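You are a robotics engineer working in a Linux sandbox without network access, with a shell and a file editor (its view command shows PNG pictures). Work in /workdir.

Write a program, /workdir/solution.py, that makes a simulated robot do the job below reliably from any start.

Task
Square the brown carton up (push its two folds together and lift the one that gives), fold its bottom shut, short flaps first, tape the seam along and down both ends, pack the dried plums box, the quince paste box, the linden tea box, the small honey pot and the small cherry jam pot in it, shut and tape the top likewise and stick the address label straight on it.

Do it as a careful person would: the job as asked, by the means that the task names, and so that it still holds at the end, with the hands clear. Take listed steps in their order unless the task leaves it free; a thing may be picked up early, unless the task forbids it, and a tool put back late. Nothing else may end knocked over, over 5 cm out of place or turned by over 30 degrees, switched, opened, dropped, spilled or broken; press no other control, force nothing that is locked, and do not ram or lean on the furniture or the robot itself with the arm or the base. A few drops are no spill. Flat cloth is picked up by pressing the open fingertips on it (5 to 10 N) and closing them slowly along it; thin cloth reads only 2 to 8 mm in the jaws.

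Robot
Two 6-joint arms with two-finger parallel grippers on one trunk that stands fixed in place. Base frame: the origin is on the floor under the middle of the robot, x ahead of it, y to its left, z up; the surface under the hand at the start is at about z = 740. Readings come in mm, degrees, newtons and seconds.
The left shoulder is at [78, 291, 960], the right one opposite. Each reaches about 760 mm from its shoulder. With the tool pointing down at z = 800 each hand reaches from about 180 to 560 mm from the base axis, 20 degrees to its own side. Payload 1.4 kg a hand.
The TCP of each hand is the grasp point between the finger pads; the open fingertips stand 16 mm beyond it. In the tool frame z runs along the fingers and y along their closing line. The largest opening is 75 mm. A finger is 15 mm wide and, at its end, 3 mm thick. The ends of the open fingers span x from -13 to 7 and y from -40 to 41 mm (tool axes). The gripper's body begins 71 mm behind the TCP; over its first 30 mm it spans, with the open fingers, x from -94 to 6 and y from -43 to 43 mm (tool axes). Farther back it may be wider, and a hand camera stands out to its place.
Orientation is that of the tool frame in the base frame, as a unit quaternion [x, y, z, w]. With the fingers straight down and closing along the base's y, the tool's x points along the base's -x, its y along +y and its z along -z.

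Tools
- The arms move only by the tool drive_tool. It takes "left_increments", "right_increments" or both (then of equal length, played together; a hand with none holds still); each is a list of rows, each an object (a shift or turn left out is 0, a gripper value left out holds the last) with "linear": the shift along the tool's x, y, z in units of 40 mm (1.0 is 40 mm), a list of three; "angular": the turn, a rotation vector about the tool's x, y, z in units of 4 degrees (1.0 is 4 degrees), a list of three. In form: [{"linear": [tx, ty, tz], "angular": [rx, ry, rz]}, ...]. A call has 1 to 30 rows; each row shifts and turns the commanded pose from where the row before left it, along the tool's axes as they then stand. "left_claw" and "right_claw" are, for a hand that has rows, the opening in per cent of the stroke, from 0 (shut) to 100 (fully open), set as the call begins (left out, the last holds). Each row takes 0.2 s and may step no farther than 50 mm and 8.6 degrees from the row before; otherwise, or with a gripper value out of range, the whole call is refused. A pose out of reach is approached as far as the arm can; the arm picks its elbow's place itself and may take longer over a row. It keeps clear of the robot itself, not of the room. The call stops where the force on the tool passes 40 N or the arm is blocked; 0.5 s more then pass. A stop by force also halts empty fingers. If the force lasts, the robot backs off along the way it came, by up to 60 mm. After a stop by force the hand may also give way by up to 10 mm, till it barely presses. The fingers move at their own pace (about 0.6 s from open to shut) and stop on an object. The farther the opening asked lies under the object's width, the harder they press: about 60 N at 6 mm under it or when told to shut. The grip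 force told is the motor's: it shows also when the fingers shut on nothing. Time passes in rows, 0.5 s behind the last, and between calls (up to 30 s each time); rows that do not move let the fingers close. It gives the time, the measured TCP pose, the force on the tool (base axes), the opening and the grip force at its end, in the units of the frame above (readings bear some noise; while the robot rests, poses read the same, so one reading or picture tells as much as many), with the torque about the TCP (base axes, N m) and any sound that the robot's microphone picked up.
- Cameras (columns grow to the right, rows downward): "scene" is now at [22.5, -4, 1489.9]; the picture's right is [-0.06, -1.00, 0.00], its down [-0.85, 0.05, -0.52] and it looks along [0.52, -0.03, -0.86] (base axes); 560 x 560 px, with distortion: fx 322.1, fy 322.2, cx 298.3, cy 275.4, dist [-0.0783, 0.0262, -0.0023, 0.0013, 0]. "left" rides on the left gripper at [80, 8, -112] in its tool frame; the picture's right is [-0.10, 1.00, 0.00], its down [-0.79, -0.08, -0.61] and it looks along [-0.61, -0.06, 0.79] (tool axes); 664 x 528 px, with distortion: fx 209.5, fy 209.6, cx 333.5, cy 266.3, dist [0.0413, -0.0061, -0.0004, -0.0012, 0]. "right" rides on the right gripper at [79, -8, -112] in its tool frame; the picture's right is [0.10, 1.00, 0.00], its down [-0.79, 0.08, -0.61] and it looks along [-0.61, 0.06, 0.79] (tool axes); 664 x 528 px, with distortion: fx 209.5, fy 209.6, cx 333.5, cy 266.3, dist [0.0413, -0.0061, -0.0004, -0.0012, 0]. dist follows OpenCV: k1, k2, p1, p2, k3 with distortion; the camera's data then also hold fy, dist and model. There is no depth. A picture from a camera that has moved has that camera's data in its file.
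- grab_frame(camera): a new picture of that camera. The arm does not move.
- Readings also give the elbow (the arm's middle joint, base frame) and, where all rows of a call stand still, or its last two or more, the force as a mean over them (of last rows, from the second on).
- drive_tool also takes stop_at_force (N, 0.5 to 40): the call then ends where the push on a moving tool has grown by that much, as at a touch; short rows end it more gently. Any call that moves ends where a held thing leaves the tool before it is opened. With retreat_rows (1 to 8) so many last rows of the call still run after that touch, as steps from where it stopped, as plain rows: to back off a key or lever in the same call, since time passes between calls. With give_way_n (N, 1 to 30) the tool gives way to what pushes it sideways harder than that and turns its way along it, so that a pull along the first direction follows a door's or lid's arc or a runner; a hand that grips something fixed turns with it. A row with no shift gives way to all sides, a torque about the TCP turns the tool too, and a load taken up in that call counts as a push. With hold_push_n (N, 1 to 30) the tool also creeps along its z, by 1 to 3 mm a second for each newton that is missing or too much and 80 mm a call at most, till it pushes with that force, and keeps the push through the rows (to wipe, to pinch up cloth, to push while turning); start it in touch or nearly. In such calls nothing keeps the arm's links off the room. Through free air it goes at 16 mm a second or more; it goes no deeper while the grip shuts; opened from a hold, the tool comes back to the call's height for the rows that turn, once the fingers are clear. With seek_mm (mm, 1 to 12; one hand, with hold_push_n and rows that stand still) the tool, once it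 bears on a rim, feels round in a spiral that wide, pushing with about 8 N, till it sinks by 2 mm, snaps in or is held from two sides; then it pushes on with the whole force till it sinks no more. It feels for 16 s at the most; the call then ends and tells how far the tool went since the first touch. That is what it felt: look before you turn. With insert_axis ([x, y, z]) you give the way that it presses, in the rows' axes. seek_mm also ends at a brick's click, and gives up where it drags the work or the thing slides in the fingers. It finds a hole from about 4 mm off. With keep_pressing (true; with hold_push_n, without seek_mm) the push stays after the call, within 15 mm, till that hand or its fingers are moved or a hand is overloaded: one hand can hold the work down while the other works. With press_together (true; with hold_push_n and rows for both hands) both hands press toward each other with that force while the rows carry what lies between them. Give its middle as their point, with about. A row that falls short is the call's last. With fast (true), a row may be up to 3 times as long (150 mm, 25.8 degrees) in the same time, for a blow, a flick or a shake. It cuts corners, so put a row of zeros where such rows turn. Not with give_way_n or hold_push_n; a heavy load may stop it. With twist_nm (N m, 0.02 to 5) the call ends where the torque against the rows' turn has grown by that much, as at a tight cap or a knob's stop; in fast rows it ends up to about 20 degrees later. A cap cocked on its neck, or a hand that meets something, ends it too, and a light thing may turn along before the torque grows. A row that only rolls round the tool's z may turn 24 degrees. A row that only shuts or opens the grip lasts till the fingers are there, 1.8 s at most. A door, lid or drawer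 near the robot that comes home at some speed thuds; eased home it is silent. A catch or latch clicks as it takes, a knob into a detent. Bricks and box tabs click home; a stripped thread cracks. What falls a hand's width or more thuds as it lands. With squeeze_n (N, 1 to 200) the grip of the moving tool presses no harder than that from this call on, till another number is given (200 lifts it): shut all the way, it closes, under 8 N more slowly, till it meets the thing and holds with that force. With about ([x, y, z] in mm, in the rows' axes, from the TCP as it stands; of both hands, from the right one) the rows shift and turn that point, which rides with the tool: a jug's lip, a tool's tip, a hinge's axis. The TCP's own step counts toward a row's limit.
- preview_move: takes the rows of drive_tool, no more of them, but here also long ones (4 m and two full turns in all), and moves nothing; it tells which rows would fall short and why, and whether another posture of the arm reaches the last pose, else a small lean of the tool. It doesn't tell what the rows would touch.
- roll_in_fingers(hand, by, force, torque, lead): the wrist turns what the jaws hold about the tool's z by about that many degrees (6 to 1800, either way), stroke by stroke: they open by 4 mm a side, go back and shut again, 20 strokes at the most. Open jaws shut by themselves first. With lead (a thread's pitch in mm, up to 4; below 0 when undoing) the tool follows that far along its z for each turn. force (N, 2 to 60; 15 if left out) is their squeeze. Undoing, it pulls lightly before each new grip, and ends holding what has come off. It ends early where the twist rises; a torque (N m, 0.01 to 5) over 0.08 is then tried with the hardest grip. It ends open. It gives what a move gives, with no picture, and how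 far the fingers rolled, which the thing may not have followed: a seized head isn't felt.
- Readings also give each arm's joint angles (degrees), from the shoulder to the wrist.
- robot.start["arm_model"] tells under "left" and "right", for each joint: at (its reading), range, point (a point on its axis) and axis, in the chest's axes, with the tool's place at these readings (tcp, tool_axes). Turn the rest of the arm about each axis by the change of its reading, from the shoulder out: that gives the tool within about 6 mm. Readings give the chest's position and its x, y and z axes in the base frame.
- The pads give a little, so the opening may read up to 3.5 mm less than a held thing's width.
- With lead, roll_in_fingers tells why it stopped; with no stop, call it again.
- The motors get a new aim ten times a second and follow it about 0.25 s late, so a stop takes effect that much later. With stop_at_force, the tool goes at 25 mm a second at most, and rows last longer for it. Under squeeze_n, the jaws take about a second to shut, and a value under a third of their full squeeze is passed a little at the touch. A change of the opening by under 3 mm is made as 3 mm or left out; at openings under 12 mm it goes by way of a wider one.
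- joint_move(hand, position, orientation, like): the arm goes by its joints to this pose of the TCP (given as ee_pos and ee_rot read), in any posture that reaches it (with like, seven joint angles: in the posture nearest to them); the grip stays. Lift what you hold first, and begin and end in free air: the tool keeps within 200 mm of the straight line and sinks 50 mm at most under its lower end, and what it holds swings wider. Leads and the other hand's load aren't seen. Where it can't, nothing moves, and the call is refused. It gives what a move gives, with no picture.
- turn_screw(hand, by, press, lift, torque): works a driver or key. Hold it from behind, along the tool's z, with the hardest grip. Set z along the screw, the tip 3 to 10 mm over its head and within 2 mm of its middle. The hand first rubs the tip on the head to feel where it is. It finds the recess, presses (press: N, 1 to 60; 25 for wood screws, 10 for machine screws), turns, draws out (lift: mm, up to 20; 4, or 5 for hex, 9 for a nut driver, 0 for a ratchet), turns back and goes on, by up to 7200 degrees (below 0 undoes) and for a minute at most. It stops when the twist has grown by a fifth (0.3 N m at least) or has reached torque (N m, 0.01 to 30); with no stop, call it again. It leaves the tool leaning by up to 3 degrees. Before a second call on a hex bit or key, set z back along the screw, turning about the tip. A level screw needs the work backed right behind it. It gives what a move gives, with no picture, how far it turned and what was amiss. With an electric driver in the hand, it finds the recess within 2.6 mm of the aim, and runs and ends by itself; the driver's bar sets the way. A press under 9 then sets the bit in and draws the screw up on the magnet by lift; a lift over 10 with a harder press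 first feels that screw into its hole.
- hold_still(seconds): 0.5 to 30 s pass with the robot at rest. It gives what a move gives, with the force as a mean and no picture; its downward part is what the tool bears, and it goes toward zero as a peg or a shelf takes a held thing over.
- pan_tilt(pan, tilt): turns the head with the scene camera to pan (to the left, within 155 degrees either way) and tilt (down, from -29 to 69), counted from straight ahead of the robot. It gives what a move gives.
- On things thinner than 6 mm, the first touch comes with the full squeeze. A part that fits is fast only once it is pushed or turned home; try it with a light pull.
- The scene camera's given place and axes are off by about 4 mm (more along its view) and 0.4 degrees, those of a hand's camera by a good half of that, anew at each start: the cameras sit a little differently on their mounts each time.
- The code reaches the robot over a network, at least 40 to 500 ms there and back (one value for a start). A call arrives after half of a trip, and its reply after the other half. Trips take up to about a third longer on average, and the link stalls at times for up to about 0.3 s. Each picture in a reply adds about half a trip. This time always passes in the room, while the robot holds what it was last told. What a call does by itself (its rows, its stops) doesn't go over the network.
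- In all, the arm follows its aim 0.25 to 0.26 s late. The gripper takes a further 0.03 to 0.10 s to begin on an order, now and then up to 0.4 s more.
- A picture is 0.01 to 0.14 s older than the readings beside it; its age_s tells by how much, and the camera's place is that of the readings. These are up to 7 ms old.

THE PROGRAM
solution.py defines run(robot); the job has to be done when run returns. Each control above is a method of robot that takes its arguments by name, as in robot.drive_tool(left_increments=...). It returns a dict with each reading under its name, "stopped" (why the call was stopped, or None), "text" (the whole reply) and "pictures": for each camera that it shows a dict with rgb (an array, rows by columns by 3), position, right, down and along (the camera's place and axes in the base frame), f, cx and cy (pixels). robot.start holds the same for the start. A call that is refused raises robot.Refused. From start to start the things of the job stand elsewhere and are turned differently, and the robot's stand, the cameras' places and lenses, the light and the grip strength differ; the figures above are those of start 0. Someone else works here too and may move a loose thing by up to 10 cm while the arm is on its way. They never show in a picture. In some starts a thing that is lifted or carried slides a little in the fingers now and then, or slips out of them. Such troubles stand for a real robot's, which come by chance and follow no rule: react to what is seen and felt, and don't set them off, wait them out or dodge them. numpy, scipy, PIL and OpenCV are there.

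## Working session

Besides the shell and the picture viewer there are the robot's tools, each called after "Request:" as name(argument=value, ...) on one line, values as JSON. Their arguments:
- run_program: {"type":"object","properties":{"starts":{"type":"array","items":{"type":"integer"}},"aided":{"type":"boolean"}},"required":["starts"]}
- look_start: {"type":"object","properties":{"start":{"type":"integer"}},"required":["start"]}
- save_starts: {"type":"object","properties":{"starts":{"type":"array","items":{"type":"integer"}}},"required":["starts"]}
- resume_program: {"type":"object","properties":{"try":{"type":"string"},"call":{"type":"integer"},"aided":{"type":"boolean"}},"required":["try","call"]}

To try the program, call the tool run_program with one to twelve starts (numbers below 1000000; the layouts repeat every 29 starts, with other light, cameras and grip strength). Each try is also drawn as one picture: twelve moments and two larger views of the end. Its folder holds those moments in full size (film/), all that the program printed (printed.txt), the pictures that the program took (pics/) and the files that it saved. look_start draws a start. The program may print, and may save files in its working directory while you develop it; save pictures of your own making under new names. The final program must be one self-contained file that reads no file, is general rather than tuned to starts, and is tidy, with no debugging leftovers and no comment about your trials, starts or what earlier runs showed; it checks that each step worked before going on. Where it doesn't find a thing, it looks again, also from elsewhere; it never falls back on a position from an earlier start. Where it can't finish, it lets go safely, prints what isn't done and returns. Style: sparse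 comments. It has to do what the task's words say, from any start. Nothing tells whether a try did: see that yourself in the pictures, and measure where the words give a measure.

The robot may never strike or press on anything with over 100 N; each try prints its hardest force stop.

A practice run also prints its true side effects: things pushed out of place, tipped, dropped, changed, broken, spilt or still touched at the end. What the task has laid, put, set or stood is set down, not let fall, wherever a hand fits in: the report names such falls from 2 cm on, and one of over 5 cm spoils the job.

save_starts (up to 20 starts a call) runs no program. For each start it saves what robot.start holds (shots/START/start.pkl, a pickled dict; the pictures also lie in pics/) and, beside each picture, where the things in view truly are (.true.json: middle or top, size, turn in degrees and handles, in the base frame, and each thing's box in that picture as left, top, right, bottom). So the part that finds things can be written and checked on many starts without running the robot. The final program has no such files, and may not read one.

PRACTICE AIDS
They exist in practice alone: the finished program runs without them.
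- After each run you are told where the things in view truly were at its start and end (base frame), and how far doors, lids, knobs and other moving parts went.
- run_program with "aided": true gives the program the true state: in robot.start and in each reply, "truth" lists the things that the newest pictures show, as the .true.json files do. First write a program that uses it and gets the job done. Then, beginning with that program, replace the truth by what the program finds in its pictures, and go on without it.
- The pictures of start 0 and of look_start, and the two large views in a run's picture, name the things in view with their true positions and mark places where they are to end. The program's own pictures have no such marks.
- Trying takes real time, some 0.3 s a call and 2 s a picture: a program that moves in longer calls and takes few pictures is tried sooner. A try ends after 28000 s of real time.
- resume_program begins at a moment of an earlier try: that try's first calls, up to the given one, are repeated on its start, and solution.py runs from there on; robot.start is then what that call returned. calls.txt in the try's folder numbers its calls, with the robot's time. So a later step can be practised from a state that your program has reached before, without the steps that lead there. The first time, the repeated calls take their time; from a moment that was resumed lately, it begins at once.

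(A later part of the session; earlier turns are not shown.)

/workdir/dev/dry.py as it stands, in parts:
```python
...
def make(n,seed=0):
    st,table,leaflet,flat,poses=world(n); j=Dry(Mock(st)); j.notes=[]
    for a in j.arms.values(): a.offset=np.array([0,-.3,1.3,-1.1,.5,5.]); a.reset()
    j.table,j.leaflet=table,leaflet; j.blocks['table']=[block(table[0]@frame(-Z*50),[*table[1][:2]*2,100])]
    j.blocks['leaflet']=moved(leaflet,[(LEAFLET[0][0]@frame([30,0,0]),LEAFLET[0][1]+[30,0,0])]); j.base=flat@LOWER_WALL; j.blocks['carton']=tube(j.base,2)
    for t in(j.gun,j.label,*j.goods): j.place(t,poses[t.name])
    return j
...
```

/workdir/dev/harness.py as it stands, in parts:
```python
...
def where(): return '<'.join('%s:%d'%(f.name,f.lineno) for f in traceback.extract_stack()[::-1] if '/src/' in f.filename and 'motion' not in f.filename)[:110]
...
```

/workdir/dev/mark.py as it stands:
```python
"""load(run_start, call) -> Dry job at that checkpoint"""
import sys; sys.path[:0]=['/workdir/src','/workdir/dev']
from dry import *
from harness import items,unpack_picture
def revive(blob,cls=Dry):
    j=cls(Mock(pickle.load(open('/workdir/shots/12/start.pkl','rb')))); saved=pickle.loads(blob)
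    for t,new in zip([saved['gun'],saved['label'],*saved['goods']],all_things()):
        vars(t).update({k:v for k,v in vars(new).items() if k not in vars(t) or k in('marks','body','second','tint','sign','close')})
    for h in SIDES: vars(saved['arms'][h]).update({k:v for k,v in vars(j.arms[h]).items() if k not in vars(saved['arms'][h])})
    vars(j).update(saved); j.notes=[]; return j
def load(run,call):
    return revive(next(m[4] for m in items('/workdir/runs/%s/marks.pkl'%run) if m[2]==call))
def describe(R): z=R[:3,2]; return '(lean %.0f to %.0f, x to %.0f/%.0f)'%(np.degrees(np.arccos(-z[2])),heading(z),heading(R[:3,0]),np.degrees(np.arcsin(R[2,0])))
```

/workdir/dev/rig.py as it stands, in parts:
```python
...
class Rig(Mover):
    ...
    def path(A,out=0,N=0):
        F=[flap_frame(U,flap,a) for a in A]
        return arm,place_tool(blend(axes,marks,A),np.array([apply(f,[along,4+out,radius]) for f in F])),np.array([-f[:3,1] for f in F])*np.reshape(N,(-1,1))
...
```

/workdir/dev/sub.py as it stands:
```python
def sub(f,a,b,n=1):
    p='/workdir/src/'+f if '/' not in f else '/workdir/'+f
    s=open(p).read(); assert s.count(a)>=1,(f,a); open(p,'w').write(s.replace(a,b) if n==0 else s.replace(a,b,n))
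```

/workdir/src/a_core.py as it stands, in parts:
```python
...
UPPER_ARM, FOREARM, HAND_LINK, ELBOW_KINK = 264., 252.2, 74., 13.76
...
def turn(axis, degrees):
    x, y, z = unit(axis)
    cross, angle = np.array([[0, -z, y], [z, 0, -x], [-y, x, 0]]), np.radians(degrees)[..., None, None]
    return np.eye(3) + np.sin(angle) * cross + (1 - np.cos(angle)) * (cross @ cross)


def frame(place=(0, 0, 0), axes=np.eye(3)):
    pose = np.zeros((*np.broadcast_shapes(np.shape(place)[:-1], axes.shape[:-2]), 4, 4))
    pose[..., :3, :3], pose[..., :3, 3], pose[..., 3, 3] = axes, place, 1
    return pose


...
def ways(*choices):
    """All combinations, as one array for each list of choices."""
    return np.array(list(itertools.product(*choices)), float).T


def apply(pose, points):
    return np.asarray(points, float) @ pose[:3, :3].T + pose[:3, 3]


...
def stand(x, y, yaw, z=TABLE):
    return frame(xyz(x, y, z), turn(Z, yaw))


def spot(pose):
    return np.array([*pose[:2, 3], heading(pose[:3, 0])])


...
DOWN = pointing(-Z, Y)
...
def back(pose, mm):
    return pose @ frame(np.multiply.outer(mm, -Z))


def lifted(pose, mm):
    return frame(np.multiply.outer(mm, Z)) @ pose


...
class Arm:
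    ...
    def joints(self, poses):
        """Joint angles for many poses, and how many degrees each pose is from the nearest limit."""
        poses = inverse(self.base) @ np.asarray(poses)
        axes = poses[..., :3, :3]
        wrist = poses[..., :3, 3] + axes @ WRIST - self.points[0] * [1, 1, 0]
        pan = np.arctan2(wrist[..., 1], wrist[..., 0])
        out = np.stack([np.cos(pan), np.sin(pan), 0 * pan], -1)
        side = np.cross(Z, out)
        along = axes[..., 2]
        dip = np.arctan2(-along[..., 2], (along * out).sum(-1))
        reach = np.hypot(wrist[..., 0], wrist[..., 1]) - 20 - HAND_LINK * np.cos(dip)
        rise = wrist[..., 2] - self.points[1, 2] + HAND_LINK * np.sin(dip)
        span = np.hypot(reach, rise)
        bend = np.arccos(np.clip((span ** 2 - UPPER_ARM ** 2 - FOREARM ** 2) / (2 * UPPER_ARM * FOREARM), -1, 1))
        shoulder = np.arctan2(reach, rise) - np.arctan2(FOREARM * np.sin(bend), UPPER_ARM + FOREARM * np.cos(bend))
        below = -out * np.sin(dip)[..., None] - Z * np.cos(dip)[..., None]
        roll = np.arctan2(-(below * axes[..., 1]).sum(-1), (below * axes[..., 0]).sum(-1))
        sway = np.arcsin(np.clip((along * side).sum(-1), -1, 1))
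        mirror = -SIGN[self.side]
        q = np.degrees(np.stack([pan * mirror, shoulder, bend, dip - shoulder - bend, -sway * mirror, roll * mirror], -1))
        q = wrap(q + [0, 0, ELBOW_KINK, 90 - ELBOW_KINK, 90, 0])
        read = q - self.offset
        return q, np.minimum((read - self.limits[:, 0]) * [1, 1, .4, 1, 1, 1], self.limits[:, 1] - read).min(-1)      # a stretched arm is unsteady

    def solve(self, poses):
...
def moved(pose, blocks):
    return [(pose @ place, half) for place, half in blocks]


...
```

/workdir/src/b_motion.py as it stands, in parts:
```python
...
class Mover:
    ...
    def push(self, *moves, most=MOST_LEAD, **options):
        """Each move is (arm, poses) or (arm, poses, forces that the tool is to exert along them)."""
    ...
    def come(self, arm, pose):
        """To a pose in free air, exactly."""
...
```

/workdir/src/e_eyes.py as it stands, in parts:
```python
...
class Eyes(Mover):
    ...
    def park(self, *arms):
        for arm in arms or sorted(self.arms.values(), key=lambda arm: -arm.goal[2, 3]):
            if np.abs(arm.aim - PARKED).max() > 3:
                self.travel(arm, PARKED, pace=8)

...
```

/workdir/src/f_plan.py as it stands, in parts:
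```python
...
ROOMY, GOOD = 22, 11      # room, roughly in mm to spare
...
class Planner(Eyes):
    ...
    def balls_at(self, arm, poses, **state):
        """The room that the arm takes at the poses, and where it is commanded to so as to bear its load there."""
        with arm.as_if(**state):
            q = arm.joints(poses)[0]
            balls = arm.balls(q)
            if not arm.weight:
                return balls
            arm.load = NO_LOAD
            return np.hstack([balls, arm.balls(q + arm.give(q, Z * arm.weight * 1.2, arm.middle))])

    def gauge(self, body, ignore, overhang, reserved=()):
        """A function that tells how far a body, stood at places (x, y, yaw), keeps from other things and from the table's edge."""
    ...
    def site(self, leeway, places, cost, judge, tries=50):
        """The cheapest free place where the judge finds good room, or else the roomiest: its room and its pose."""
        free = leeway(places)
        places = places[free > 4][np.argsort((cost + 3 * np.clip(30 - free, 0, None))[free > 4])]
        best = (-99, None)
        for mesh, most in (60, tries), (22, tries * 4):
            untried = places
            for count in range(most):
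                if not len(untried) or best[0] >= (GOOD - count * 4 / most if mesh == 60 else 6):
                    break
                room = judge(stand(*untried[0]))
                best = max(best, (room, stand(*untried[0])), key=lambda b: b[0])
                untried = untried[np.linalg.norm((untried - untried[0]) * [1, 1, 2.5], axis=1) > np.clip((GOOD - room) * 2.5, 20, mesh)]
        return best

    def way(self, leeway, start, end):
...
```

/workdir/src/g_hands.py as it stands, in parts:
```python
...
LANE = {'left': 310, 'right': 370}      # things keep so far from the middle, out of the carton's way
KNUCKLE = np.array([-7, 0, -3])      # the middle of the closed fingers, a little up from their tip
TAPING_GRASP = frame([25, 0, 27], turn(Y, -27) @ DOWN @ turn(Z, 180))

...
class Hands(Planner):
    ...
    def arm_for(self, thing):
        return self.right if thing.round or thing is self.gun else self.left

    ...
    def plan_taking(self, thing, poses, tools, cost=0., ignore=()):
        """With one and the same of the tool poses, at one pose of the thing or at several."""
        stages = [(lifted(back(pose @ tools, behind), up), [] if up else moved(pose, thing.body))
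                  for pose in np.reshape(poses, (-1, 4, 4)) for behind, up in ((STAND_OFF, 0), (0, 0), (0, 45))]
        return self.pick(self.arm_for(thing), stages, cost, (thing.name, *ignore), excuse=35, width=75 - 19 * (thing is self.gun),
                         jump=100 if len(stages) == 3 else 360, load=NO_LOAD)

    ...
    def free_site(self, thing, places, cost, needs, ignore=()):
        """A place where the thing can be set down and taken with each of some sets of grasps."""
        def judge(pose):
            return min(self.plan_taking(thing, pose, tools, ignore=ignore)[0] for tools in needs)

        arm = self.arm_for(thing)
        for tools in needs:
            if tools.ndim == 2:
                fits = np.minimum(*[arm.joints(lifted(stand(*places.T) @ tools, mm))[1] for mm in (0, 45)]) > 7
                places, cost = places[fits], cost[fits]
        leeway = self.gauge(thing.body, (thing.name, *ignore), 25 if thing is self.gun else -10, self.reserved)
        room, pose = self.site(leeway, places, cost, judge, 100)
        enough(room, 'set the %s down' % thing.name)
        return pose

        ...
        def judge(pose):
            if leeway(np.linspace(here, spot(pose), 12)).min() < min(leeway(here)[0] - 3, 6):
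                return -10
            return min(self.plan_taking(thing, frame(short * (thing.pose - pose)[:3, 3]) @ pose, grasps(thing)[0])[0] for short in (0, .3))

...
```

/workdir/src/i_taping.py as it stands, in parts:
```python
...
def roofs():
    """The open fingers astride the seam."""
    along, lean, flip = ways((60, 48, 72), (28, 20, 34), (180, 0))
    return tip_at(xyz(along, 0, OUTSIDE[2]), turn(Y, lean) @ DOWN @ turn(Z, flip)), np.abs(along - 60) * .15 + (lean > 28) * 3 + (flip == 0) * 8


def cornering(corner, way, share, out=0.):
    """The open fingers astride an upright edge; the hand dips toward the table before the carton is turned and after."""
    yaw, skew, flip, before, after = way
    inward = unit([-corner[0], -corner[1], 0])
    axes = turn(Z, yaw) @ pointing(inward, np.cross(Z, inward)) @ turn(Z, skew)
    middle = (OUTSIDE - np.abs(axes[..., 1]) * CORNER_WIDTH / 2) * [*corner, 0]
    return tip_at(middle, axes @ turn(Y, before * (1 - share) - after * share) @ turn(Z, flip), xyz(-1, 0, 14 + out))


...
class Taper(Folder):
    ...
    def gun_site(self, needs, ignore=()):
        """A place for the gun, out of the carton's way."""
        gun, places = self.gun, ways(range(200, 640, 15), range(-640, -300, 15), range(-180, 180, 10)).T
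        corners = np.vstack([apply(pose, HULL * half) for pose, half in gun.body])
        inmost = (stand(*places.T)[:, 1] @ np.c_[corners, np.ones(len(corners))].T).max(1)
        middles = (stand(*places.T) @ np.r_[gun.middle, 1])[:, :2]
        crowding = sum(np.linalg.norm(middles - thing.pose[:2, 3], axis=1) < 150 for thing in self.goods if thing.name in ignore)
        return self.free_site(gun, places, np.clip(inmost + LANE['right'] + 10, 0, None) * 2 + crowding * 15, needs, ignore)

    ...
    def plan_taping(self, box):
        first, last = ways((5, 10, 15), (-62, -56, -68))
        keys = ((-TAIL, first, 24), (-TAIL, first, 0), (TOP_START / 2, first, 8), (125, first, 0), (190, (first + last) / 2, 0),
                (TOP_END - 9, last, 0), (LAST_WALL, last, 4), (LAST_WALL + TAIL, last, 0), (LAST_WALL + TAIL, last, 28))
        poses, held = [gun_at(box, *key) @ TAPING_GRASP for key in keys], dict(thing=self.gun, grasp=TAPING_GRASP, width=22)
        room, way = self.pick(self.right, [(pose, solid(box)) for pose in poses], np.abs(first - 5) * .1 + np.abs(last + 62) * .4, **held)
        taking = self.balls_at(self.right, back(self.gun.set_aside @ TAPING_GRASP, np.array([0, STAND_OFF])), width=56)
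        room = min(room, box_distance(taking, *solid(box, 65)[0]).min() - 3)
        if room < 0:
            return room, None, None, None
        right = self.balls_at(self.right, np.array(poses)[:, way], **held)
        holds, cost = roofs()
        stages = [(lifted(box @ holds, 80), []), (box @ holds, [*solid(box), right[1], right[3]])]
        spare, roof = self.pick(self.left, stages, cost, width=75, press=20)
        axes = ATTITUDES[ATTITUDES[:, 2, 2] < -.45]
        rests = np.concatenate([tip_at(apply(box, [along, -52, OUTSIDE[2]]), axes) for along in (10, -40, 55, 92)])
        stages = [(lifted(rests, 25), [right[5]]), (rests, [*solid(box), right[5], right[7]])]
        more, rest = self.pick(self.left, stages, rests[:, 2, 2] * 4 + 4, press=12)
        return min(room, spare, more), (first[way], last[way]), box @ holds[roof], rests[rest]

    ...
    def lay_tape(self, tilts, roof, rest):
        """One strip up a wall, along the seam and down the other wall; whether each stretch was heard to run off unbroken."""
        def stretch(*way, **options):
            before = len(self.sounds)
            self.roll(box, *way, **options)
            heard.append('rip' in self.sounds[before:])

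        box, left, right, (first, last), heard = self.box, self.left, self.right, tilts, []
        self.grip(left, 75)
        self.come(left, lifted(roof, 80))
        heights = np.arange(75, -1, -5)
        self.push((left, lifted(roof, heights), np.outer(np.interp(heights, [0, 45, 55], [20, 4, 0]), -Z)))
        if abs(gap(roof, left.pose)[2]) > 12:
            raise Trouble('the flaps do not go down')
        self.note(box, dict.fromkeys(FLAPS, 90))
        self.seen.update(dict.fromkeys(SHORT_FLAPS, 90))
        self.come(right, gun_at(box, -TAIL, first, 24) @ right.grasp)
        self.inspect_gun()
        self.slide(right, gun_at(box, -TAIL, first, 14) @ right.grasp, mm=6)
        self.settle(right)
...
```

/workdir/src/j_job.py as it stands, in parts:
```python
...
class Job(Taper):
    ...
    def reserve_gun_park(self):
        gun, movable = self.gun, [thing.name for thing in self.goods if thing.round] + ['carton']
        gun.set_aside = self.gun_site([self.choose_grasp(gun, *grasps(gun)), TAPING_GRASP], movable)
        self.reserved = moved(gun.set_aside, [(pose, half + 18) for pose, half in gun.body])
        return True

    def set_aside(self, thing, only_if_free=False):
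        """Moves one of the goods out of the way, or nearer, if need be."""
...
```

View /workdir/dev/m.png

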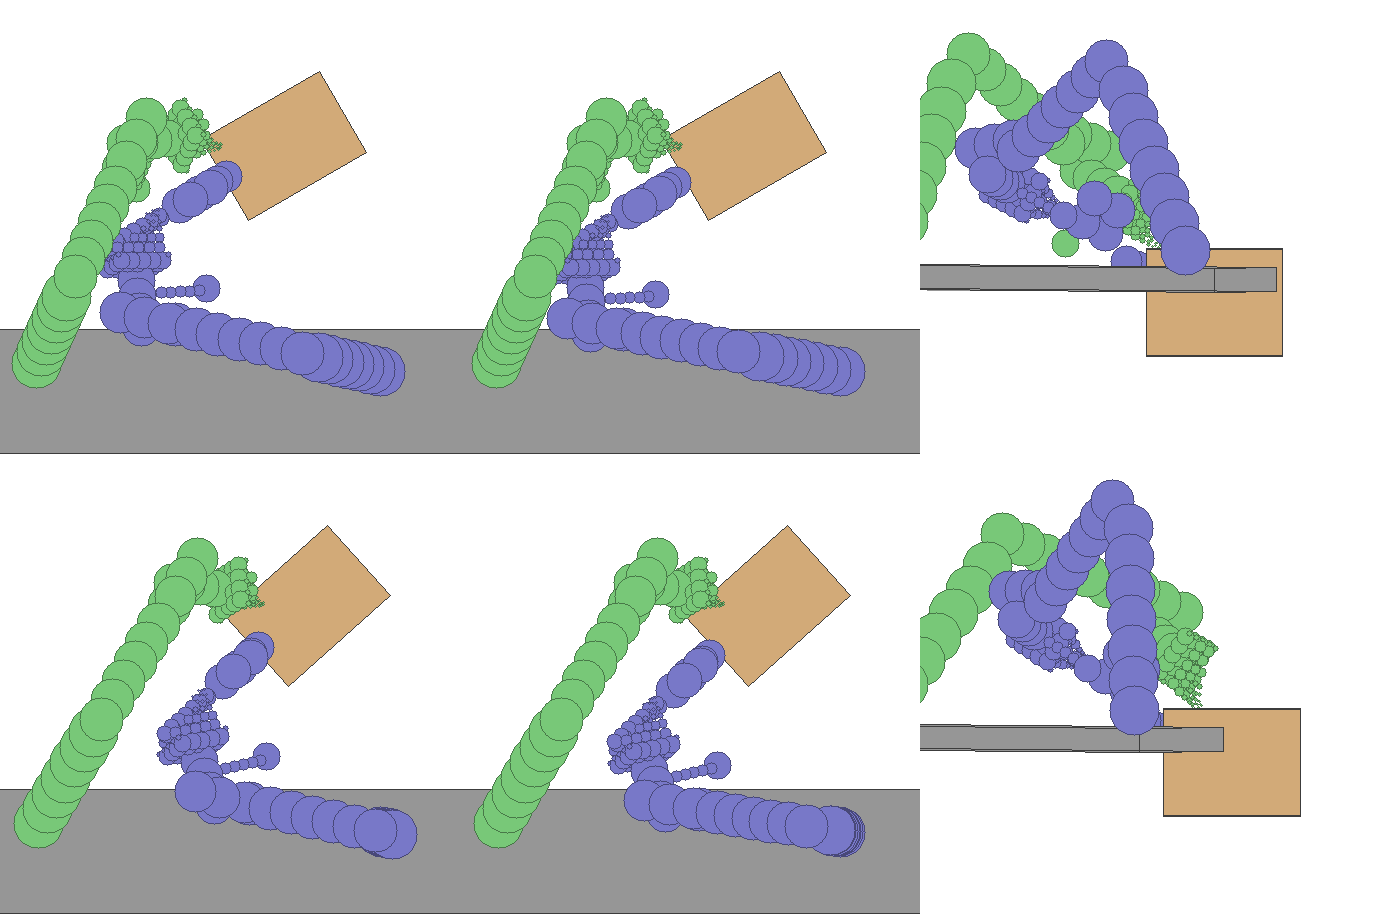

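```bash
cd /workdir; export OMP_NUM_THREADS=1 OPENBLAS_NUM_THREADS=1; cat > /tmp/e4.py <<'E'
import sys; sys.path[:0]=['/workdir/dev']
from sub import sub
sub('a_core.py','''        return q, np.minimum((read - self.limits[:, 0]) * [1, 1, .4, 1, 1, 1], self.limits[:, 1] - read).min(-1)      # a stretched arm is unsteady
''','''        room = np.minimum((read - self.limits[:, 0]) * [1, 1, .4, 1, 1, 1], self.limits[:, 1] - read).min(-1)      # a stretched arm is unsteady
        return q, room - np.maximum(span - UPPER_ARM - FOREARM, 0) / 3
''')
sub('i_taping.py','''    along, lean, flip = ways((60, 48, 72), (28, 20, 34), (180, 0))''','''    along, lean, flip = ways((60, 48, 72, 82), (28, 20, 34), (180, 0))''')
sub('i_taping.py',"stages = [(lifted(box @ holds, 80), []), (box @ holds","stages = [(roofing(box, box @ holds, 72), []), (box @ holds")
sub('i_taping.py','''def cornering(''','''def roofing(box, hold, heights):
    return frame(np.multiply.outer(heights, Z + box[:3, 0] * .22)) @ hold


def cornering(''')
sub('i_taping.py','''        self.come(left, lifted(roof, 80))
        heights = np.arange(75, -1, -5)
        self.push((left, lifted(roof, heights),''','''        self.come(left, roofing(box, roof, 72))
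        heights = np.arange(70, -1, -5)
        self.push((left, roofing(box, roof, heights),''')
sub('f_plan.py','''        best = (-99, None)
        for mesh, most in (60, tries), (22, tries * 4):
            untried = places
            for count in range(most):
                if not len(untried) or best[0] >= (GOOD - count * 4 / most if mesh == 60 else 6):
                    break
                room = judge(stand(*untried[0]))
                best = max(best, (room, stand(*untried[0])), key=lambda b: b[0])
                untried = untried[np.linalg.norm((untried - untried[0]) * [1, 1, 2.5], axis=1) > np.clip((GOOD - room) * 2.5, 20, mesh)]
        return best
''','''        best, promise = (-99, None), np.full(len(places), -999.)
        tried, covered = np.zeros((2, len(places)), bool)
        for count in range(min(tries * 4, len(places))):
            if best[0] >= max(GOOD - count * 2 / tries, 6):
                break
            climbing = covered.all() or count > tries / 2 and count % 2
            i = np.where(tried, -np.inf, promise).argmax() if climbing else covered.argmin()
            room, distance = judge(stand(*places[i])), np.linalg.norm((places - places[i]) * [1, 1, 2.5], axis=1)
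            if room > best[0] + .3:
                best = room, stand(*places[i])
            tried[i], promise = True, np.maximum(promise, room - distance / 3)
            covered |= distance < np.clip((GOOD - room) * 2.5, 20, 70)
        return best
''')
E
python3 /tmp/e4.py; cat > /tmp/t13.py <<'E'
import sys; sys.path[:0]=['/workdir/src','/workdir/dev']
from mark import *
import i_taping
j=make(0); j.gun.set_aside=stand(200,-900,0)
for n in list(j.blocks):
    if n not in('table','address label'): del j.blocks[n]
h=[ON_FLAPS,ON_BOTTOM][int(sys.argv[1])]
for along,lean in eval(sys.argv[2]):
  i_taping.TAPING_GRASP=frame([along, 0, 27], turn(Y, -lean) @ DOWN @ turn(Z, 180))
  print('height',h,'grasp',along,lean)
  for yaw in 114,122,130,138,146:
    print(yaw,end=': ')
    for x in range(380,541,30):
      ys=[y for y in range(-300,1,30) if j.plan_taping(stand(x,y,yaw,h))[0]>5]
      if ys: print('%d[%d..%d]'%(x,ys[0],ys[-1]),end=' ')
    print(flush=True)
E
(timeout 570 python3 /tmp/t13.py 0 "[(25,27),(25,15),(25,5),(25,36)]" > /tmp/o1 & timeout 570 python3 /tmp/t13.py 1 "[(25,27),(25,15),(25,5),(25,36)]" > /tmp/o2; wait); cat /tmp/o1 /tmp/o2
```

```text
height 866.0 grasp 25 27
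114: 
122: 410[-240..-180] 440[-210..-210] 
130: 440[-210..-150] 470[-210..-180] 
138: 470[-150..-60] 
146: 
height 866.0 grasp 25 15
114: 
122: 410[-240..-180] 440[-210..-210] 
130: 440[-210..-150] 470[-210..-180] 
138: 440[-210..-210] 470[-210..-60] 500[-180..-60] 530[-150..-60] 
146: 410[-210..-210] 440[-210..-180] 470[-180..0] 500[-120..0] 
height 866.0 grasp 25 5
114: 
122: 410[-240..-180] 440[-210..-210] 
130: 380[-270..-270] 410[-240..-240] 440[-210..-150] 470[-210..-180] 
138: 410[-210..-210] 440[-210..-60] 470[-210..-60] 500[-180..-60] 530[-150..-60] 
146: 440[-180..-120] 470[-180..0] 500[-180..0] 530[-150..-30] 
height 866.0 grasp 25 36
114: 
122: 410[-240..-210] 
130: 440[-210..-150] 
138: 
146: 
height 792.25 grasp 25 27
114: 
122: 440[-270..-180] 470[-240..-210] 
130: 470[-240..-180] 
138: 470[-240..-60] 500[-210..-60] 530[-120..-60] 
146: 500[-60..-30] 
height 792.25 grasp 25 15
114: 
122: 440[-270..-180] 
130: 470[-240..-180] 
138: 470[-210..-60] 500[-210..-30] 530[-210..-30] 
146: 500[-180..0] 530[-150..0] 
height 792.25 grasp 25 5
114: 
122: 410[-210..-180] 440[-210..-180] 
130: 440[-150..-120] 470[-180..-180] 
138: 470[-120..-60] 500[-120..-30] 530[-150..-30] 
146: 500[-60..0] 530[-90..0] 
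height 792.25 grasp 25 36
114: 
122: 440[-270..-210] 
130: 470[-240..-180] 
138: 470[-180..-60] 
146: 
```

```bash
cd /workdir; export OMP_NUM_THREADS=1 OPENBLAS_NUM_THREADS=1; cat > /tmp/e5.py <<'E'
import sys; sys.path[:0]=['/workdir/dev']
from sub import sub
sub('g_hands.py',"TAPING_GRASP = frame([25, 0, 27], turn(Y, -27)","TAPING_GRASP = frame([25, 0, 27], turn(Y, -17)")
sub('g_hands.py','''        stages = [(lifted(back(pose @ tools, behind), up), [] if up else moved(pose, thing.body))
''','''        body = [(pose, half - 10 * (thing is self.gun)) for pose, half in thing.body]      # the grasps of the gun are known to fit it
        stages = [(lifted(back(pose @ tools, behind), up), [] if up else moved(pose, body))
''')
sub('g_hands.py','''        arm = self.arm_for(thing)
        for tools in needs:
            if tools.ndim == 2:
                fits = np.minimum(*[arm.joints(lifted(stand(*places.T) @ tools, mm))[1] for mm in (0, 45)]) > 7
                places, cost = places[fits], cost[fits]
        leeway = self.gauge(thing.body, (thing.name, *ignore), 25 if thing is self.gun else -10, self.reserved)
        room, pose = self.site(leeway, places, cost, judge, 100)
''','''        arm = self.arm_for(thing)
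        for tools, error in itertools.product(needs, ([10, -6, 5], [10, -6, -5], [-10, 6, 0])):
            if tools.ndim == 2:
                fits = np.minimum(*[arm.joints(lifted(stand(*(places + error).T) @ tools, mm))[1] for mm in (0, 45)]) > 4
                places, cost = places[fits], cost[fits]
        among = self.gauge(thing.body, (thing.name, *ignore), 99, self.reserved)
        upon = self.gauge(thing.body[int(thing is self.gun):], list(self.blocks), 0)      # the gun's handle may overhang
        room, pose = self.site(lambda some: np.minimum(among(some), upon(some) - 6), places, cost, judge, 100)
''')
sub('i_taping.py',"np.clip(inmost + LANE['right'] + 10, 0, None) * 2 + crowding * 15","np.interp(inmost, [-480, -400, -200], [0, 60, 660]) + crowding * 15")
sub('i_taping.py',"ways(range(200, 640, 15), range(-640, -300, 15), range(-180, 180, 10)).T","ways(range(170, 640, 15), range(-670, -300, 15), range(-180, 180, 10)).T")
sub('f_plan.py','''            q = arm.joints(poses)[0]
            balls = arm.balls(q)
''','''            q, arm.load = arm.joints(poses)[0], arm.load - [0, 0, 0, 10]      # the robot's own margin does not apply to a load
            balls = arm.balls(q)
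''')
E
python3 /tmp/e5.py; cat > /tmp/g2.py <<'E'
import sys; sys.path[:0]=['/workdir/src','/workdir/dev']
from mark import *
for n in range(int(sys.argv[1]),29,2):
    j=make(n); j.park(); t0=time.time(); g=j.gun
    try: j.reserve_gun_park()
    except Trouble as e: print(n,e); continue
    P=np.vstack([apply(g.set_aside@p,HULL*h) for p,h in g.body])
    print(n,spot(g.set_aside),'inmost %.0f'%P[:,1].max(),'edge %.0f %.0f'%(j.table[0][0,3]-j.table[1][0],j.table[0][1,3]-j.table[1][1]),'room %.0f'%j.plan_taking(g,g.set_aside,TAPING_GRASP,ignore=['honey pot','cherry jam pot','carton'])[0],'%.0fs'%(time.time()-t0),flush=True)
E
(timeout 570 python3 /tmp/g2.py 0 > /tmp/o1 2>&1 & timeout 570 python3 /tmp/g2.py 1 > /tmp/o2 2>&1; wait); paste /tmp/o1 /tmp/o2; awk '$1>470 && $1<4000' runs/098_start9/log.txt | cut -c1-260 | head -30
```

```text
0 [ 275. -640.   20.] inmost -517 edge 247 -689 room 22 0s	1 [ 500. -565.   40.] inmost -410 edge 278 -592 room 21 0s
2 [ 260. -565.   10.] inmost -464 edge 225 -630 room 21 0s	3 [ 470. -610.   40.] inmost -455 edge 195 -635 room 17 0s
4 [ 215. -580.   10.] inmost -479 edge 192 -639 room 22 0s	5 [ 380. -595.   20.] inmost -472 edge 341 -637 room 17 0s
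6 [ 485. -610.   30.] inmost -469 edge 280 -690 room 19 0s	7 [ 485. -610.   30.] inmost -469 edge 190 -640 room 19 0s
8 [ 395. -550.   30.] inmost -409 edge 346 -583 room 22 0s	9 [ 350. -655.   40.] inmost -500 edge 250 -685 room 22 0s
10 [ 245. -670.   10.] inmost -569 edge 196 -735 room 22 0s	11 [ 410. -655.   40.] inmost -500 edge 195 -680 room 17 0s
12 [ 275. -610.   20.] inmost -487 edge 255 -690 room 22 0s	13 [ 215. -535.   10.] inmost -434 edge 185 -585 room 22 0s
14 [ 350. -580.   20.] inmost -457 edge 290 -630 room 20 0s	15 [ 320. -535.   20.] inmost -412 edge 297 -586 room 19 0s
16 [ 380. -595.   20.] inmost -472 edge 340 -640 room 17 0s	17 [ 230. -580.   10.] inmost -479 edge 190 -640 room 22 0s
18 [ 455. -610.   40.] inmost -455 edge 235 -635 room 21 0s	19 [ 275. -655.   10.] inmost -554 edge 250 -705 room 22 0s
20 [ 335. -595.   20.] inmost -472 edge 253 -641 room 22 0s	21 [ 260. -535.   10.] inmost -434 edge 247 -590 room 17 0s
22 [ 245. -535.   10.] inmost -434 edge 185 -590 room 21 0s	23 [ 395. -655.   30.] inmost -514 edge 251 -693 room 22 0s
24 [ 335. -535.   20.] inmost -412 edge 287 -581 room 16 0s	25 [ 215. -595.   10.] inmost -494 edge 187 -647 room 22 0s
26 [ 260. -535.   10.] inmost -434 edge 235 -590 room 17 0s	27 [ 395. -655.   30.] inmost -514 edge 254 -694 room 22 0s
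28 [ 290. -580.   10.] inmost -479 edge 197 -642 room 16 0s	
  483   885   grip left 2.7
  492   905   box [425.5 -95.1 140.5] [86, 86, 30, 37] expected [430. -90. 138.] [86, 86, 30, 37]
  492   905    truth  [423.0, -93.0] 140 
  492   905   carry [425.5 -95.1 140.5] [430. -90. 138.]
  506   934   grip left 2.7
  512   944   resume an arm fell short of its path park:117<locate:248<see_box:274<ready:231<tape_up:189<attempt:247
  512   944 TROUBLE Trouble('an arm fell short of its path') resume:72<drive:63<travel:110<park:117<locate:248<see_box:274<ready:231<tape_up:189<attempt:247
  515   944    truth snap [421.0, -92.0] 139 bb=38 bt=0 bw=90 fb=35 lb=86 lw=90 rb=86 rw=90
  516   947   resume an arm fell short of its path let_go:233<attempt:251
 1404  1245 MARK 18 tape the bottom
 2280  1245 TROUBLE Trouble('no free way for the left hand') travel:123<park:117<locate:248<see_box:274<tape_up:182<attempt:247
 2283  1245    truth snap [421.0, -92.0] 139 bb=38 bt=0 bw=90 fb=35 lb=86 lw=90 rb=86 rw=90
 2284  1543   resume an arm fell short of its path let_go:233<attempt:251
 3157  1842 MARK 18 tape the bottom
```

```bash
cd /workdir; export OMP_NUM_THREADS=1 OPENBLAS_NUM_THREADS=1; cat > /tmp/p9.py <<'E'
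import pickle,numpy as np,sys
np.set_printoptions(precision=1,suppress=True,linewidth=200)
T=pickle.load(open('/workdir/runs/098_start9/trace.pkl','rb'))
for t in T:
    if 500<t[0]<3400: a=t[3]['left']; print(t[0],t[2][:40],'aim',a[0],'q',a[2],'w %.0f'%a[3],a[4])
E
python3 /tmp/p9.py | head -30; ls runs/098_start9; grep -n -E "^ *(510|511|512|516|517|518|519) " runs/098_start9/calls.txt | cut -c1-420; cat dev/spy.py; grep TEXT runs/098_start9/log.txt | head -8 | cut -c1-400; awk '$1>3150' runs/098_start9/log.txt | cut -c1-200 | head
```

```text
501 reach:64<pinch:185<carry:207<ready:230<t aim [ 53.   53.5  43.7  56.1 127.9  -6.1] q [ 53.   52.5  44.1  55.5 127.4  -6.3] w 46 [454.8 -61.2 963.5]
502 reach:64<pinch:185<carry:207<ready:230<t aim [ 53.   53.5  43.7  56.1 127.9  -6.1] q [ 53.   53.   44.   55.5 127.6  -6.3] w 46 [455.3 -60.8 960.4]
503 reach:64<pinch:185<carry:207<ready:230<t aim [ 53.   53.5  43.7  56.1 127.9  -6.1] q [ 53.   53.2  43.9  56.2 128.   -6.2] w 46 [454.9 -58.  958.7]
504 reach:64<pinch:185<carry:207<ready:230<t aim [ 53.   53.5  43.7  56.1 127.9  -6.1] q [ 52.9  53.4  43.5  56.7 128.   -6.2] w 46 [454.7 -57.6 958.5]
505 pinch:186<carry:207<ready:230<tape_up:18 aim [ 53.   53.5  43.7  56.1 127.9  -6.1] q [ 53.   53.8  42.6  57.4 128.1  -5.8] w 3 [454.6 -57.9 958.7]
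506 pinch:186<carry:207<ready:230<tape_up:18 aim [ 53.   53.5  43.7  56.1 127.9  -6.1] q [ 53.   53.8  42.6  57.4 128.1  -5.8] w 3 [454.7 -57.8 958.7]
507 carry:208<ready:230<tape_up:189<attempt: aim [ 52.1  50.8  49.   51.3 126.3  -9.9] q [ 52.2  51.7  47.2  52.7 127.   -9.8] w 3 [461.5 -54.8 958.7]
508 carry:210<ready:230<tape_up:189<attempt: aim [ 52.1  50.8  49.   51.3 126.3  -9.9] q [ 52.1  51.   48.3  51.7 126.6 -10.3] w 3 [461.3 -55.1 958.7]
509 carry:210<ready:230<tape_up:189<attempt: aim [ 52.1  50.8  49.   51.3 126.3  -9.9] q [ 52.1  50.9  48.6  51.5 126.6 -10.2] w 3 [461.1 -55.2 958.8]
510 release:70<carry:211<ready:230<tape_up:1 aim [ 52.1  50.8  49.   51.3 126.3  -9.9] q [ 52.3  50.8  48.8  51.3 126.6 -10.4] w 46 [460.5 -56.  958.6]
511 release:72<carry:211<ready:230<tape_up:1 aim [ 55.6  46.4  48.5  58.5 127.9  -6.1] q [ 56.4  50.4  43.2  61.9 129.   -6.2] w 46 [423.2 -65.2 984.1]
512 park:117<locate:248<see_box:274<ready:23 aim [ 56.4  51.4  28.7  73.8 128.3  -5.1] q [ 57.1  57.2  18.2  78.2 129.1  -5.3] w 46 [ 417.4  -68.  1035.2]
516 let_go:233<attempt:251 aim [ 57.1  57.2  18.2  78.2 129.1  -5.3] q [ 57.2  57.5  17.5  79.3 129.6  -5.2] w 46 [ 415.5  -66.3 1035.2]
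517 release:70<empty:225<let_go:237<attempt: aim [ 57.2  57.5  17.5  79.3 129.6  -5.2] q [ 57.3  58.1  17.   80.2 129.7  -5.2] w 46 [ 414.5  -64.7 1032.3]
518 release:70<empty:225<let_go:237<attempt: aim [ 57.2  57.5  17.5  79.3 129.6  -5.2] q [ 57.3  58.1  17.   80.2 129.7  -5.2] w 46 [ 414.5  -64.8 1032.3]
519 release:70<empty:225<let_go:237<attempt: aim [ 57.2  57.5  17.5  79.3 129.6  -5.2] q [ 57.3  58.1  17.   80.2 129.7  -5.2] w 46 [ 414.5  -64.8 1032.3]
1404 attempt:247 aim [ 57.2  57.5  17.5  79.3 129.6  -5.2] q [ 57.5  59.1  16.1  80.7 130.3  -4.9] w 46 [ 413.8  -66.1 1028.5]
2284 let_go:233<attempt:251 aim [ 57.2  57.5  17.5  79.3 129.6  -5.2] q [ 57.6  58.   16.1  80.2 130.5  -4.8] w 46 [ 413.4  -66.8 1038.1]
2285 release:70<empty:225<let_go:237<attempt: aim [ 57.6  58.   16.1  80.2 130.5  -4.8] q [ 57.5  58.6  15.6  81.1 130.5  -4.8] w 46 [ 412.9  -64.6 1034.6]
2286 release:70<empty:225<let_go:237<attempt: aim [ 57.6  58.   16.1  80.2 130.5  -4.8] q [ 57.5  58.6  15.6  81.1 130.5  -4.8] w 46 [ 412.9  -64.6 1034.6]
2287 release:70<empty:225<let_go:237<attempt: aim [ 57.6  58.   16.1  80.2 130.5  -4.8] q [ 57.5  58.6  15.6  81.1 130.5  -4.8] w 46 [ 413.   -64.6 1034.6]
3157 attempt:247 aim [ 57.6  58.   16.1  80.2 130.5  -4.8] q [ 57.6  59.7  14.5  81.7 130.6  -4.9] w 46 [ 413.4  -65.5 1029.5]
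calls.txt
cases.pkl
film
film.png
log.txt
marks.pkl
pics
printed.txt
solution.py
trace.pkl
world.pkl
510:510 940.6 s drive_tool
511:511 942.8 s drive_tool
512:512 944.5 s drive_tool
516:516 946.8 s drive_tool
517:517 947.9 s drive_tool
518:518 948.9 s drive_tool
519:519 949.9 s drive_tool
"""dev harness: logging, truth, shots, checkpoints and resume"""
import sys,pickle,glob,traceback,time,os; sys.path[:0]=['/workdir/src','/workdir/dev']
import numpy as np,cv2
np.set_printoptions(precision=1,suppress=True,linewidth=190)
LOG=None
def log(*a):
    global LOG
    LOG=LOG or open('log.txt','w'); print(*a,file=LOG,flush=True)
class Spy:
    def __init__(s,robot): s.real=robot; s.start=robot.start; s.Refused=robot.Refused; s.n=0; s.truth={}; s.last=robot.start; s.time=robot.start['time']; s.see(robot.start)
    def see(s,r): s.truth.update({t['name']:t for t in r.get('truth') or []})
    def __getattr__(s,name):
        def call(**k):
            r=getattr(s.real,name)(**k); s.n+=1; s.last=r; s.time=r.get('time',s.time)
            if name not in('preview_move','grab_frame'):
                extra=[l for l in r['text'].split('\n') if l and not l.startswith(('left_','right_','time','chest','head','left joints','right joints','stops so far'))]
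                extra=[l for l in extra if 'rip' not in l or 'snap' in l]
                if extra: log('   TEXT',s.n,*[e[:150] for e in extra])
            return r
        return call
def pack_picture(p): return dict(p,rgb=cv2.imencode('.png',np.asarray(p['rgb']))[1])
def unpack_picture(p): return dict(p,rgb=cv2.imdecode(p['rgb'],1))
   TEXT 510 left hand out of reach, approached as far as the arm can: row 1 (row 1: the arm can't take that pose from this posture; short by 0.0 mm and 3.0 degree
   TEXT 512 left hand out of reach, approached as far as the arm can: row 4 (row 4: joint 4 at its end (1 is at the shoulder); short by 4.0 mm and 0.0 degrees)
   TEXT 516 left hand out of reach, approached as far as the arm can: row 1 (row 1: the arm can't take that pose from this posture; short by 8.0 mm and 1.0 degree
   TEXT 2284 left hand out of reach, approached as far as the arm can: row 1 (row 1: the arm can't take that pose from this posture; short by 7.0 mm and 1.0 degree
   TEXT 4029 left hand out of reach, approached as far as the arm can: row 1 (row 1: the arm can't take that pose from this posture; short by 5.0 mm and 2.0 degree
   TEXT 4033 left hand out of reach, approached as far as the arm can: row 1 (row 1: the arm can't take that pose from this posture; short by 5.0 mm and 3.0 degree
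   TEXT 4229 heard: snap
   TEXT 4715 heard: snap
   TEXT 510 left hand out of reach, approached as far as the arm can: row 1 (row 1: the arm can't take that pose from this posture; short by 0.0 mm and 3.0 degree
   TEXT 512 left hand out of reach, approached as far as the arm can: row 4 (row 4: joint 4 at its end (1 is at the shoulder); short by 4.0 mm and 0.0 degrees)
   TEXT 516 left hand out of reach, approached as far as the arm can: row 1 (row 1: the arm can't take that pose from this posture; short by 8.0 mm and 1.0 degree
   TEXT 2284 left hand out of reach, approached as far as the arm can: row 1 (row 1: the arm can't take that pose from this posture; short by 7.0 mm and 1.0 degree
 3157  1842 MARK 18 tape the bottom
 4025  1842 TROUBLE Trouble('no free way for the left hand') travel:123<park:117<locate:248<see_box:274<tape_up:182<attempt:247
 4028  1842    truth snap [421.0, -92.0] 139 bb=38 bt=0 bw=90 fb=35 lb=86 lw=90 rb=86 rw=90
   TEXT 4029 left hand out of reach, approached as far as the arm can: row 1 (row 1: the arm can't take that pose from this posture; short by 5.0 mm and 2.0 degree
 4029  2138   resume an arm fell short of its path let_go:233<attempt:251
   TEXT 4033 left hand out of reach, approached as far as the arm can: row 1 (row 1: the arm can't take that pose from this posture; short by 5.0 mm and 3.0 degree
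```

```bash
cd /workdir; export OMP_NUM_THREADS=1 OPENBLAS_NUM_THREADS=1; awk '$1>255 && $1<400 || ($1=="TEXT" && $2>255 && $2<400)' runs/098_start22/log.txt | cut -c1-220; cat > /tmp/p9.py <<'E'
import pickle,numpy as np,sys
np.set_printoptions(precision=1,suppress=True,linewidth=200)
T=pickle.load(open('/workdir/runs/%s/trace.pkl'%sys.argv[1],'rb'))
for t in T:
    if int(sys.argv[3])<=t[0]<=int(sys.argv[4]): a=t[3][sys.argv[2]]; print(t[0],t[2][:28],'aim',a[0],'q-aim',a[2]-a[0],'lead',a[1],'w %.0f'%a[3],a[4],'err',a[4]-a[5],'F',np.array(a[6]))
E
python3 /tmp/p9.py 098_start22 left 290 302; python3 /tmp/p9.py 098_start22 left 334 338; grep -h -E "TROUBLE" runs/098_*/log.txt | cut -c13-130 | sort | uniq -c | sort -rn | head -20
```

```text
  258   429   see tape gun [ 562.7 -374.9  -89.6] err None
  259   432 MARK 13 square the carton up
  260   432   tube [422.  102.2  10.8] 2 expected [422.1 102.1  10.8]
  276   466       r drag:163<lay_out:87<square_up:96<attempt:247 [ 473. -219.  766.] err [ 8. 12.  2.  2. -1. -0.] lag 36
  277   468       r drag:164<lay_out:87<square_up:96<attempt:247 [ 473. -219.  767.] err [ 8. 13.  3.  3. -1. -0.] lag 15
  278   470   drag [436.   28.5  10.8] [435. -85.  12.]
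  283   481   tube [420.3   4.8  12.7] 2 expected [419.4 -11.6  12. ]
  283   481   squaring room, tilt 12.514798077277987 -12
   TEXT 302 stopped in row 26 (left hand): the force on the tool passed its limit at 40 N (the readings are from after the stop); the commanded pose is now the me
  302   522   resume stopped in row 26 (left hand): the force on the to both:101<square_up:115<attempt:247
  302   522 TROUBLE Trouble('stopped in row 26 (left hand): the force on the tool passed its limit at 40 N (the readings are from after the stop); the commanded pose is now the measured one') resume:72<drive:63<push:92<b
  305   522    truth snap tube 21 [420.9  15.2 828. ] x [ 18.3 -98.1   7.1] z [98.3 18.4  1. ]
  317   545 MARK 13 square the carton up
  318   545   tube [420.9  11.4  11. ] 2 expected [420.3   4.8  12.7]
  318   545    truth base [422.0, 10.0, 742.0] 11.0 []
  318   545   squaring room, tilt 9.94691144929675 -24
   TEXT 338 stopped in row 10 (left hand): the force on the tool passed its limit at 40 N (the readings are from after the stop); the commanded pose is now the me
  338   583   resume stopped in row 10 (left hand): the force on the to both:101<square_up:112<attempt:247
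  338   583 TROUBLE Trouble('stopped in row 10 (left hand): the force on the tool passed its limit at 40 N (the readings are from after the stop); the commanded pose is now the measured one') resume:72<drive:63<push:92<b
  341   583    truth snap tube 5 [420.5  18.2 820.5] x [ 18.4 -98.3  -0.2] z [98.3 18.4  0.8]
  353   608 MARK 13 square the carton up
  354   608   tube [428.7 104.1   1.8] 2 expected [420.9  11.4  11. ]
  354   608    truth base [429.0, 105.0, 742.0] 1.0 []
  372   647   drag [431.1  29.2   1.8] [435. -85.  12.]
  377   658   tube [420.7 -11.5  11.4] 2 expected [419.4 -11.6  12. ]
  377   658    truth base [423.0, -12.0, 742.0] 11.0 []
  377   658   squaring room, tilt 11.904618768975196 0
290 square_up:107<attempt:247 aim [ 15.6  34.2 127.5  -7.2  70.3  36.1] q-aim [-0.3 -0.7  0.2  1.  -0.5 -0.3] lead [0. 0. 0. 0. 0. 0.] w 0 [391.2 130.3 756.5] err [-2.9  1.4  3. ] F [-6.5  4.4  8.6]
291 square_up:107<attempt:247 aim [ 15.6  34.2 127.5  -7.2  70.3  36.1] q-aim [-0.3 -0.6  0.2  1.  -0.5 -0.2] lead [0. 0. 0. 0. 0. 0.] w 0 [391.5 130.3 756.1] err [-2.6  1.4  2.6] F [-8.   6.3 11.8]
292 square_up:104<attempt:247 aim [ 15.6  34.2 127.5  -7.2  70.3  36.1] q-aim [-0.3 -0.5  0.2  1.  -0.5 -0.2] lead [0. 0. 0. 0. 0. 0.] w 0 [391.5 130.3 756.1] err [-2.6  1.4  2.6] F [-8.1  6.  12.4]
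294 square_up:105<attempt:247 aim [ 15.6  34.2 127.5  -7.2  70.3  36.1] q-aim [-0.4 -0.5  0.1  1.1 -0.7 -0.2] lead [0. 0. 0. 0. 0. 0.] w 0 [391.5 130.4 756.1] err [-2.6  1.5  2.6] F [-7.7  6.  11.8]
295 square_up:105<attempt:247 aim [ 15.6  34.2 127.5  -7.2  70.3  36.1] q-aim [-0.4 -0.5  0.1  1.1 -0.7 -0.2] lead [0. 0. 0. 0. 0. 0.] w 0 [391.5 130.4 756.1] err [-2.6  1.5  2.6] F [-7.5  6.4 12.6]
296 square_up:106<attempt:247 aim [ 15.6  34.2 127.5  -7.2  70.3  36.1] q-aim [-0.4 -0.4  0.   1.1 -0.7 -0.2] lead [0. 0. 0. 0. 0. 0.] w 0 [391.6 130.4 756.1] err [-2.5  1.5  2.6] F [-7.8  7.  11.6]
297 square_up:107<attempt:247 aim [ 15.6  34.2 127.5  -7.2  70.3  36.1] q-aim [-0.4 -0.4  0.   1.1 -0.8 -0.2] lead [0. 0. 0. 0. 0. 0.] w 0 [391.6 130.4 756.1] err [-2.5  1.5  2.6] F [-7.8  6.5 11.2]
298 square_up:107<attempt:247 aim [ 15.6  34.2 127.5  -7.2  70.3  36.1] q-aim [-0.4 -0.4  0.   1.1 -0.8 -0.2] lead [0. 0. 0. 0. 0. 0.] w 0 [391.6 130.4 756.1] err [-2.5  1.5  2.6] F [-6.9  6.2 12.4]
299 square_up:108<attempt:247 aim [ 15.6  34.6 127.5  -7.6  70.3  36.1] q-aim [-0.4 -0.7 -0.   1.6 -0.5 -0.1] lead [ 0.   1.   0.6  1.5  1.6 -0.5] w 0 [391.4 131.1 754.8] err [-2.7  2.2  3.3] F [-8.1  7.  17.4]
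300 square_up:110<attempt:247 aim [ 16.5  34.9 126.8  -7.6  70.7  36.9] q-aim [-1.2 -1.   0.3  2.3 -0.8 -0.5] lead [ 0.   1.   0.6  1.5  1.6 -0.5] w 0 [391.3 130.4 755.1] err [-4.1  7.3  3.6] F [-8.3 10.5 18.9]
301 both:101<square_up:112<attem aim [ 16.5  34.9 126.8  -7.6  70.7  36.9] q-aim [-0.5 -1.1 -0.   1.6 -1.   0.4] lead [  4.5  -0.6  -2.7 -11.7 -12.6   4.3] w 0 [394.2 124.2 757.8] err [-1.3  1.2  6.3] F [-14.9  30.6  19.6]
302 both:101<square_up:115<attem aim [ 10.8  38.9 132.7 -24.3  57.   38.4] q-aim [ 4.9 -4.7 -6.3 18.3 13.  -0.9] lead [ 0.5  0.8  0.2  0.7  0.8 -0.2] w 0 [396.8 125.7 756.9] err [ 2.  -0.3  6.6] F [-1.7  1.8  3.7]
334 square_up:107<attempt:247 aim [ 17.3  31.  138.1 -24.6  77.6  38.9] q-aim [-0.2 -0.8  0.3  1.  -0.9  0.1] lead [0. 0. 0. 0. 0. 0.] w 0 [391.5 135.7 756.1] err [-3.5  0.1  2.7] F [-10.6   7.8  14.8]
335 square_up:107<attempt:247 aim [ 17.3  31.  138.1 -24.6  77.6  38.9] q-aim [-0.2 -0.8  0.3  1.  -0.9  0.1] lead [0. 0. 0. 0. 0. 0.] w 0 [391.5 135.7 756.1] err [-3.5  0.1  2.7] F [-9.7  8.3 15.1]
336 square_up:108<attempt:247 aim [ 17.3  31.5 138.1 -25.1  77.6  38.9] q-aim [-0.3 -1.1  0.3  1.6 -1.1 -0.1] lead [ 0.   1.   0.6  2.5  1.1 -0.5] w 0 [391.1 136.  755.3] err [-3.9  0.3  3.8] F [-12.3   7.3  20.7]
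337 square_up:110<attempt:247 aim [ 18.3  31.8 137.4 -24.9  78.2  39.7] q-aim [-1.2 -1.3  0.4  2.3 -1.5 -0.3] lead [ 0.   1.   0.6  2.5  1.1 -0.5] w 0 [390.9 135.2 755.2] err [-5.2  5.5  3.7] F [-11.9  12.2  22.9]
338 both:101<square_up:112<attem aim [ 18.3  31.8 137.4 -24.9  78.2  39.7] q-aim [-0.8 -1.6  0.2  2.2 -0.9  0.5] lead [  4.6  -0.6  -2.7 -10.3 -13.9   4.3] w 0 [393.5 133.1 757.3] err [-2.6  3.4  5.8] F [-0.8  2.7  3.8]
     13 TROUBLE Trouble('there is no room to work on the carton') enough:43<ready:232<tape_up:189<attempt:247
      7 TROUBLE Trouble('there is no room to take the tape gun') enough:43<choose_grasp:87<tape_up:194<attempt:247
      7 TROUBLE Trouble('there is no room to square the carton up') enough:43<lay_out:89<square_up:96<attempt:247
      7 TROUBLE Trouble('the table is not in view') seek:112<survey:320<attempt:247
      5 TROUBLE Trouble('the linden tea box is not in the hand') check_held:108<take_up:97<set_aside:64<attempt:247
      4 TROUBLE Trouble('stopped in row 5 (left hand): the arm was blocked (hand on something outside); the commanded pose is 
      2 TROUBLE Trouble('the dried plums box is not where it was') confirm:225<reach:60<take_up:92<set_aside:64<attempt:247
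      2 TROUBLE Trouble('no free way for the left hand') travel:123<park:117<locate:248<see_box:274<tape_up:182<attempt:247
      1 TROUBLE Trouble('the tape gun is not where it was') confirm:225<reach:60<take_up:92<carry_gun:69<move_gun:73<attempt:2
      1 TROUBLE Trouble('the quince paste box is not where it was') confirm:225<reach:60<take_up:92<set_aside:64<attempt:247
      1 TROUBLE Trouble('the linden tea box is not where it was') confirm:225<reach:60<take_up:92<set_aside:64<attempt:247
      1 TROUBLE Trouble('the linden tea box is not where it was') confirm:225<reach:60<take_up:92<pack:94<attempt:247
      1 TROUBLE Trouble('the honey pot is not where it was') confirm:225<reach:60<take_up:92<set_aside:64<attempt:247
      1 TROUBLE Trouble('stopped in row 5 (left hand): the force on the tool passed its limit at 40 N (the readings are from a
      1 TROUBLE Trouble('stopped in row 26 (left hand): the force on the tool passed its limit at 40 N (the readings are from 
      1 TROUBLE Trouble('stopped in row 10 (left hand): the force on the tool passed its limit at 40 N (the readings are from 
      1 TROUBLE Trouble('an arm fell short of its path') resume:72<drive:63<travel:110<park:117<locate:248<see_box:274<ready:2
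      1 TROUBLE Trouble('an arm fell short of its path') resume:72<drive:63<push:92<slide:95<lay_tape:168<tape_up:198<attempt:
```

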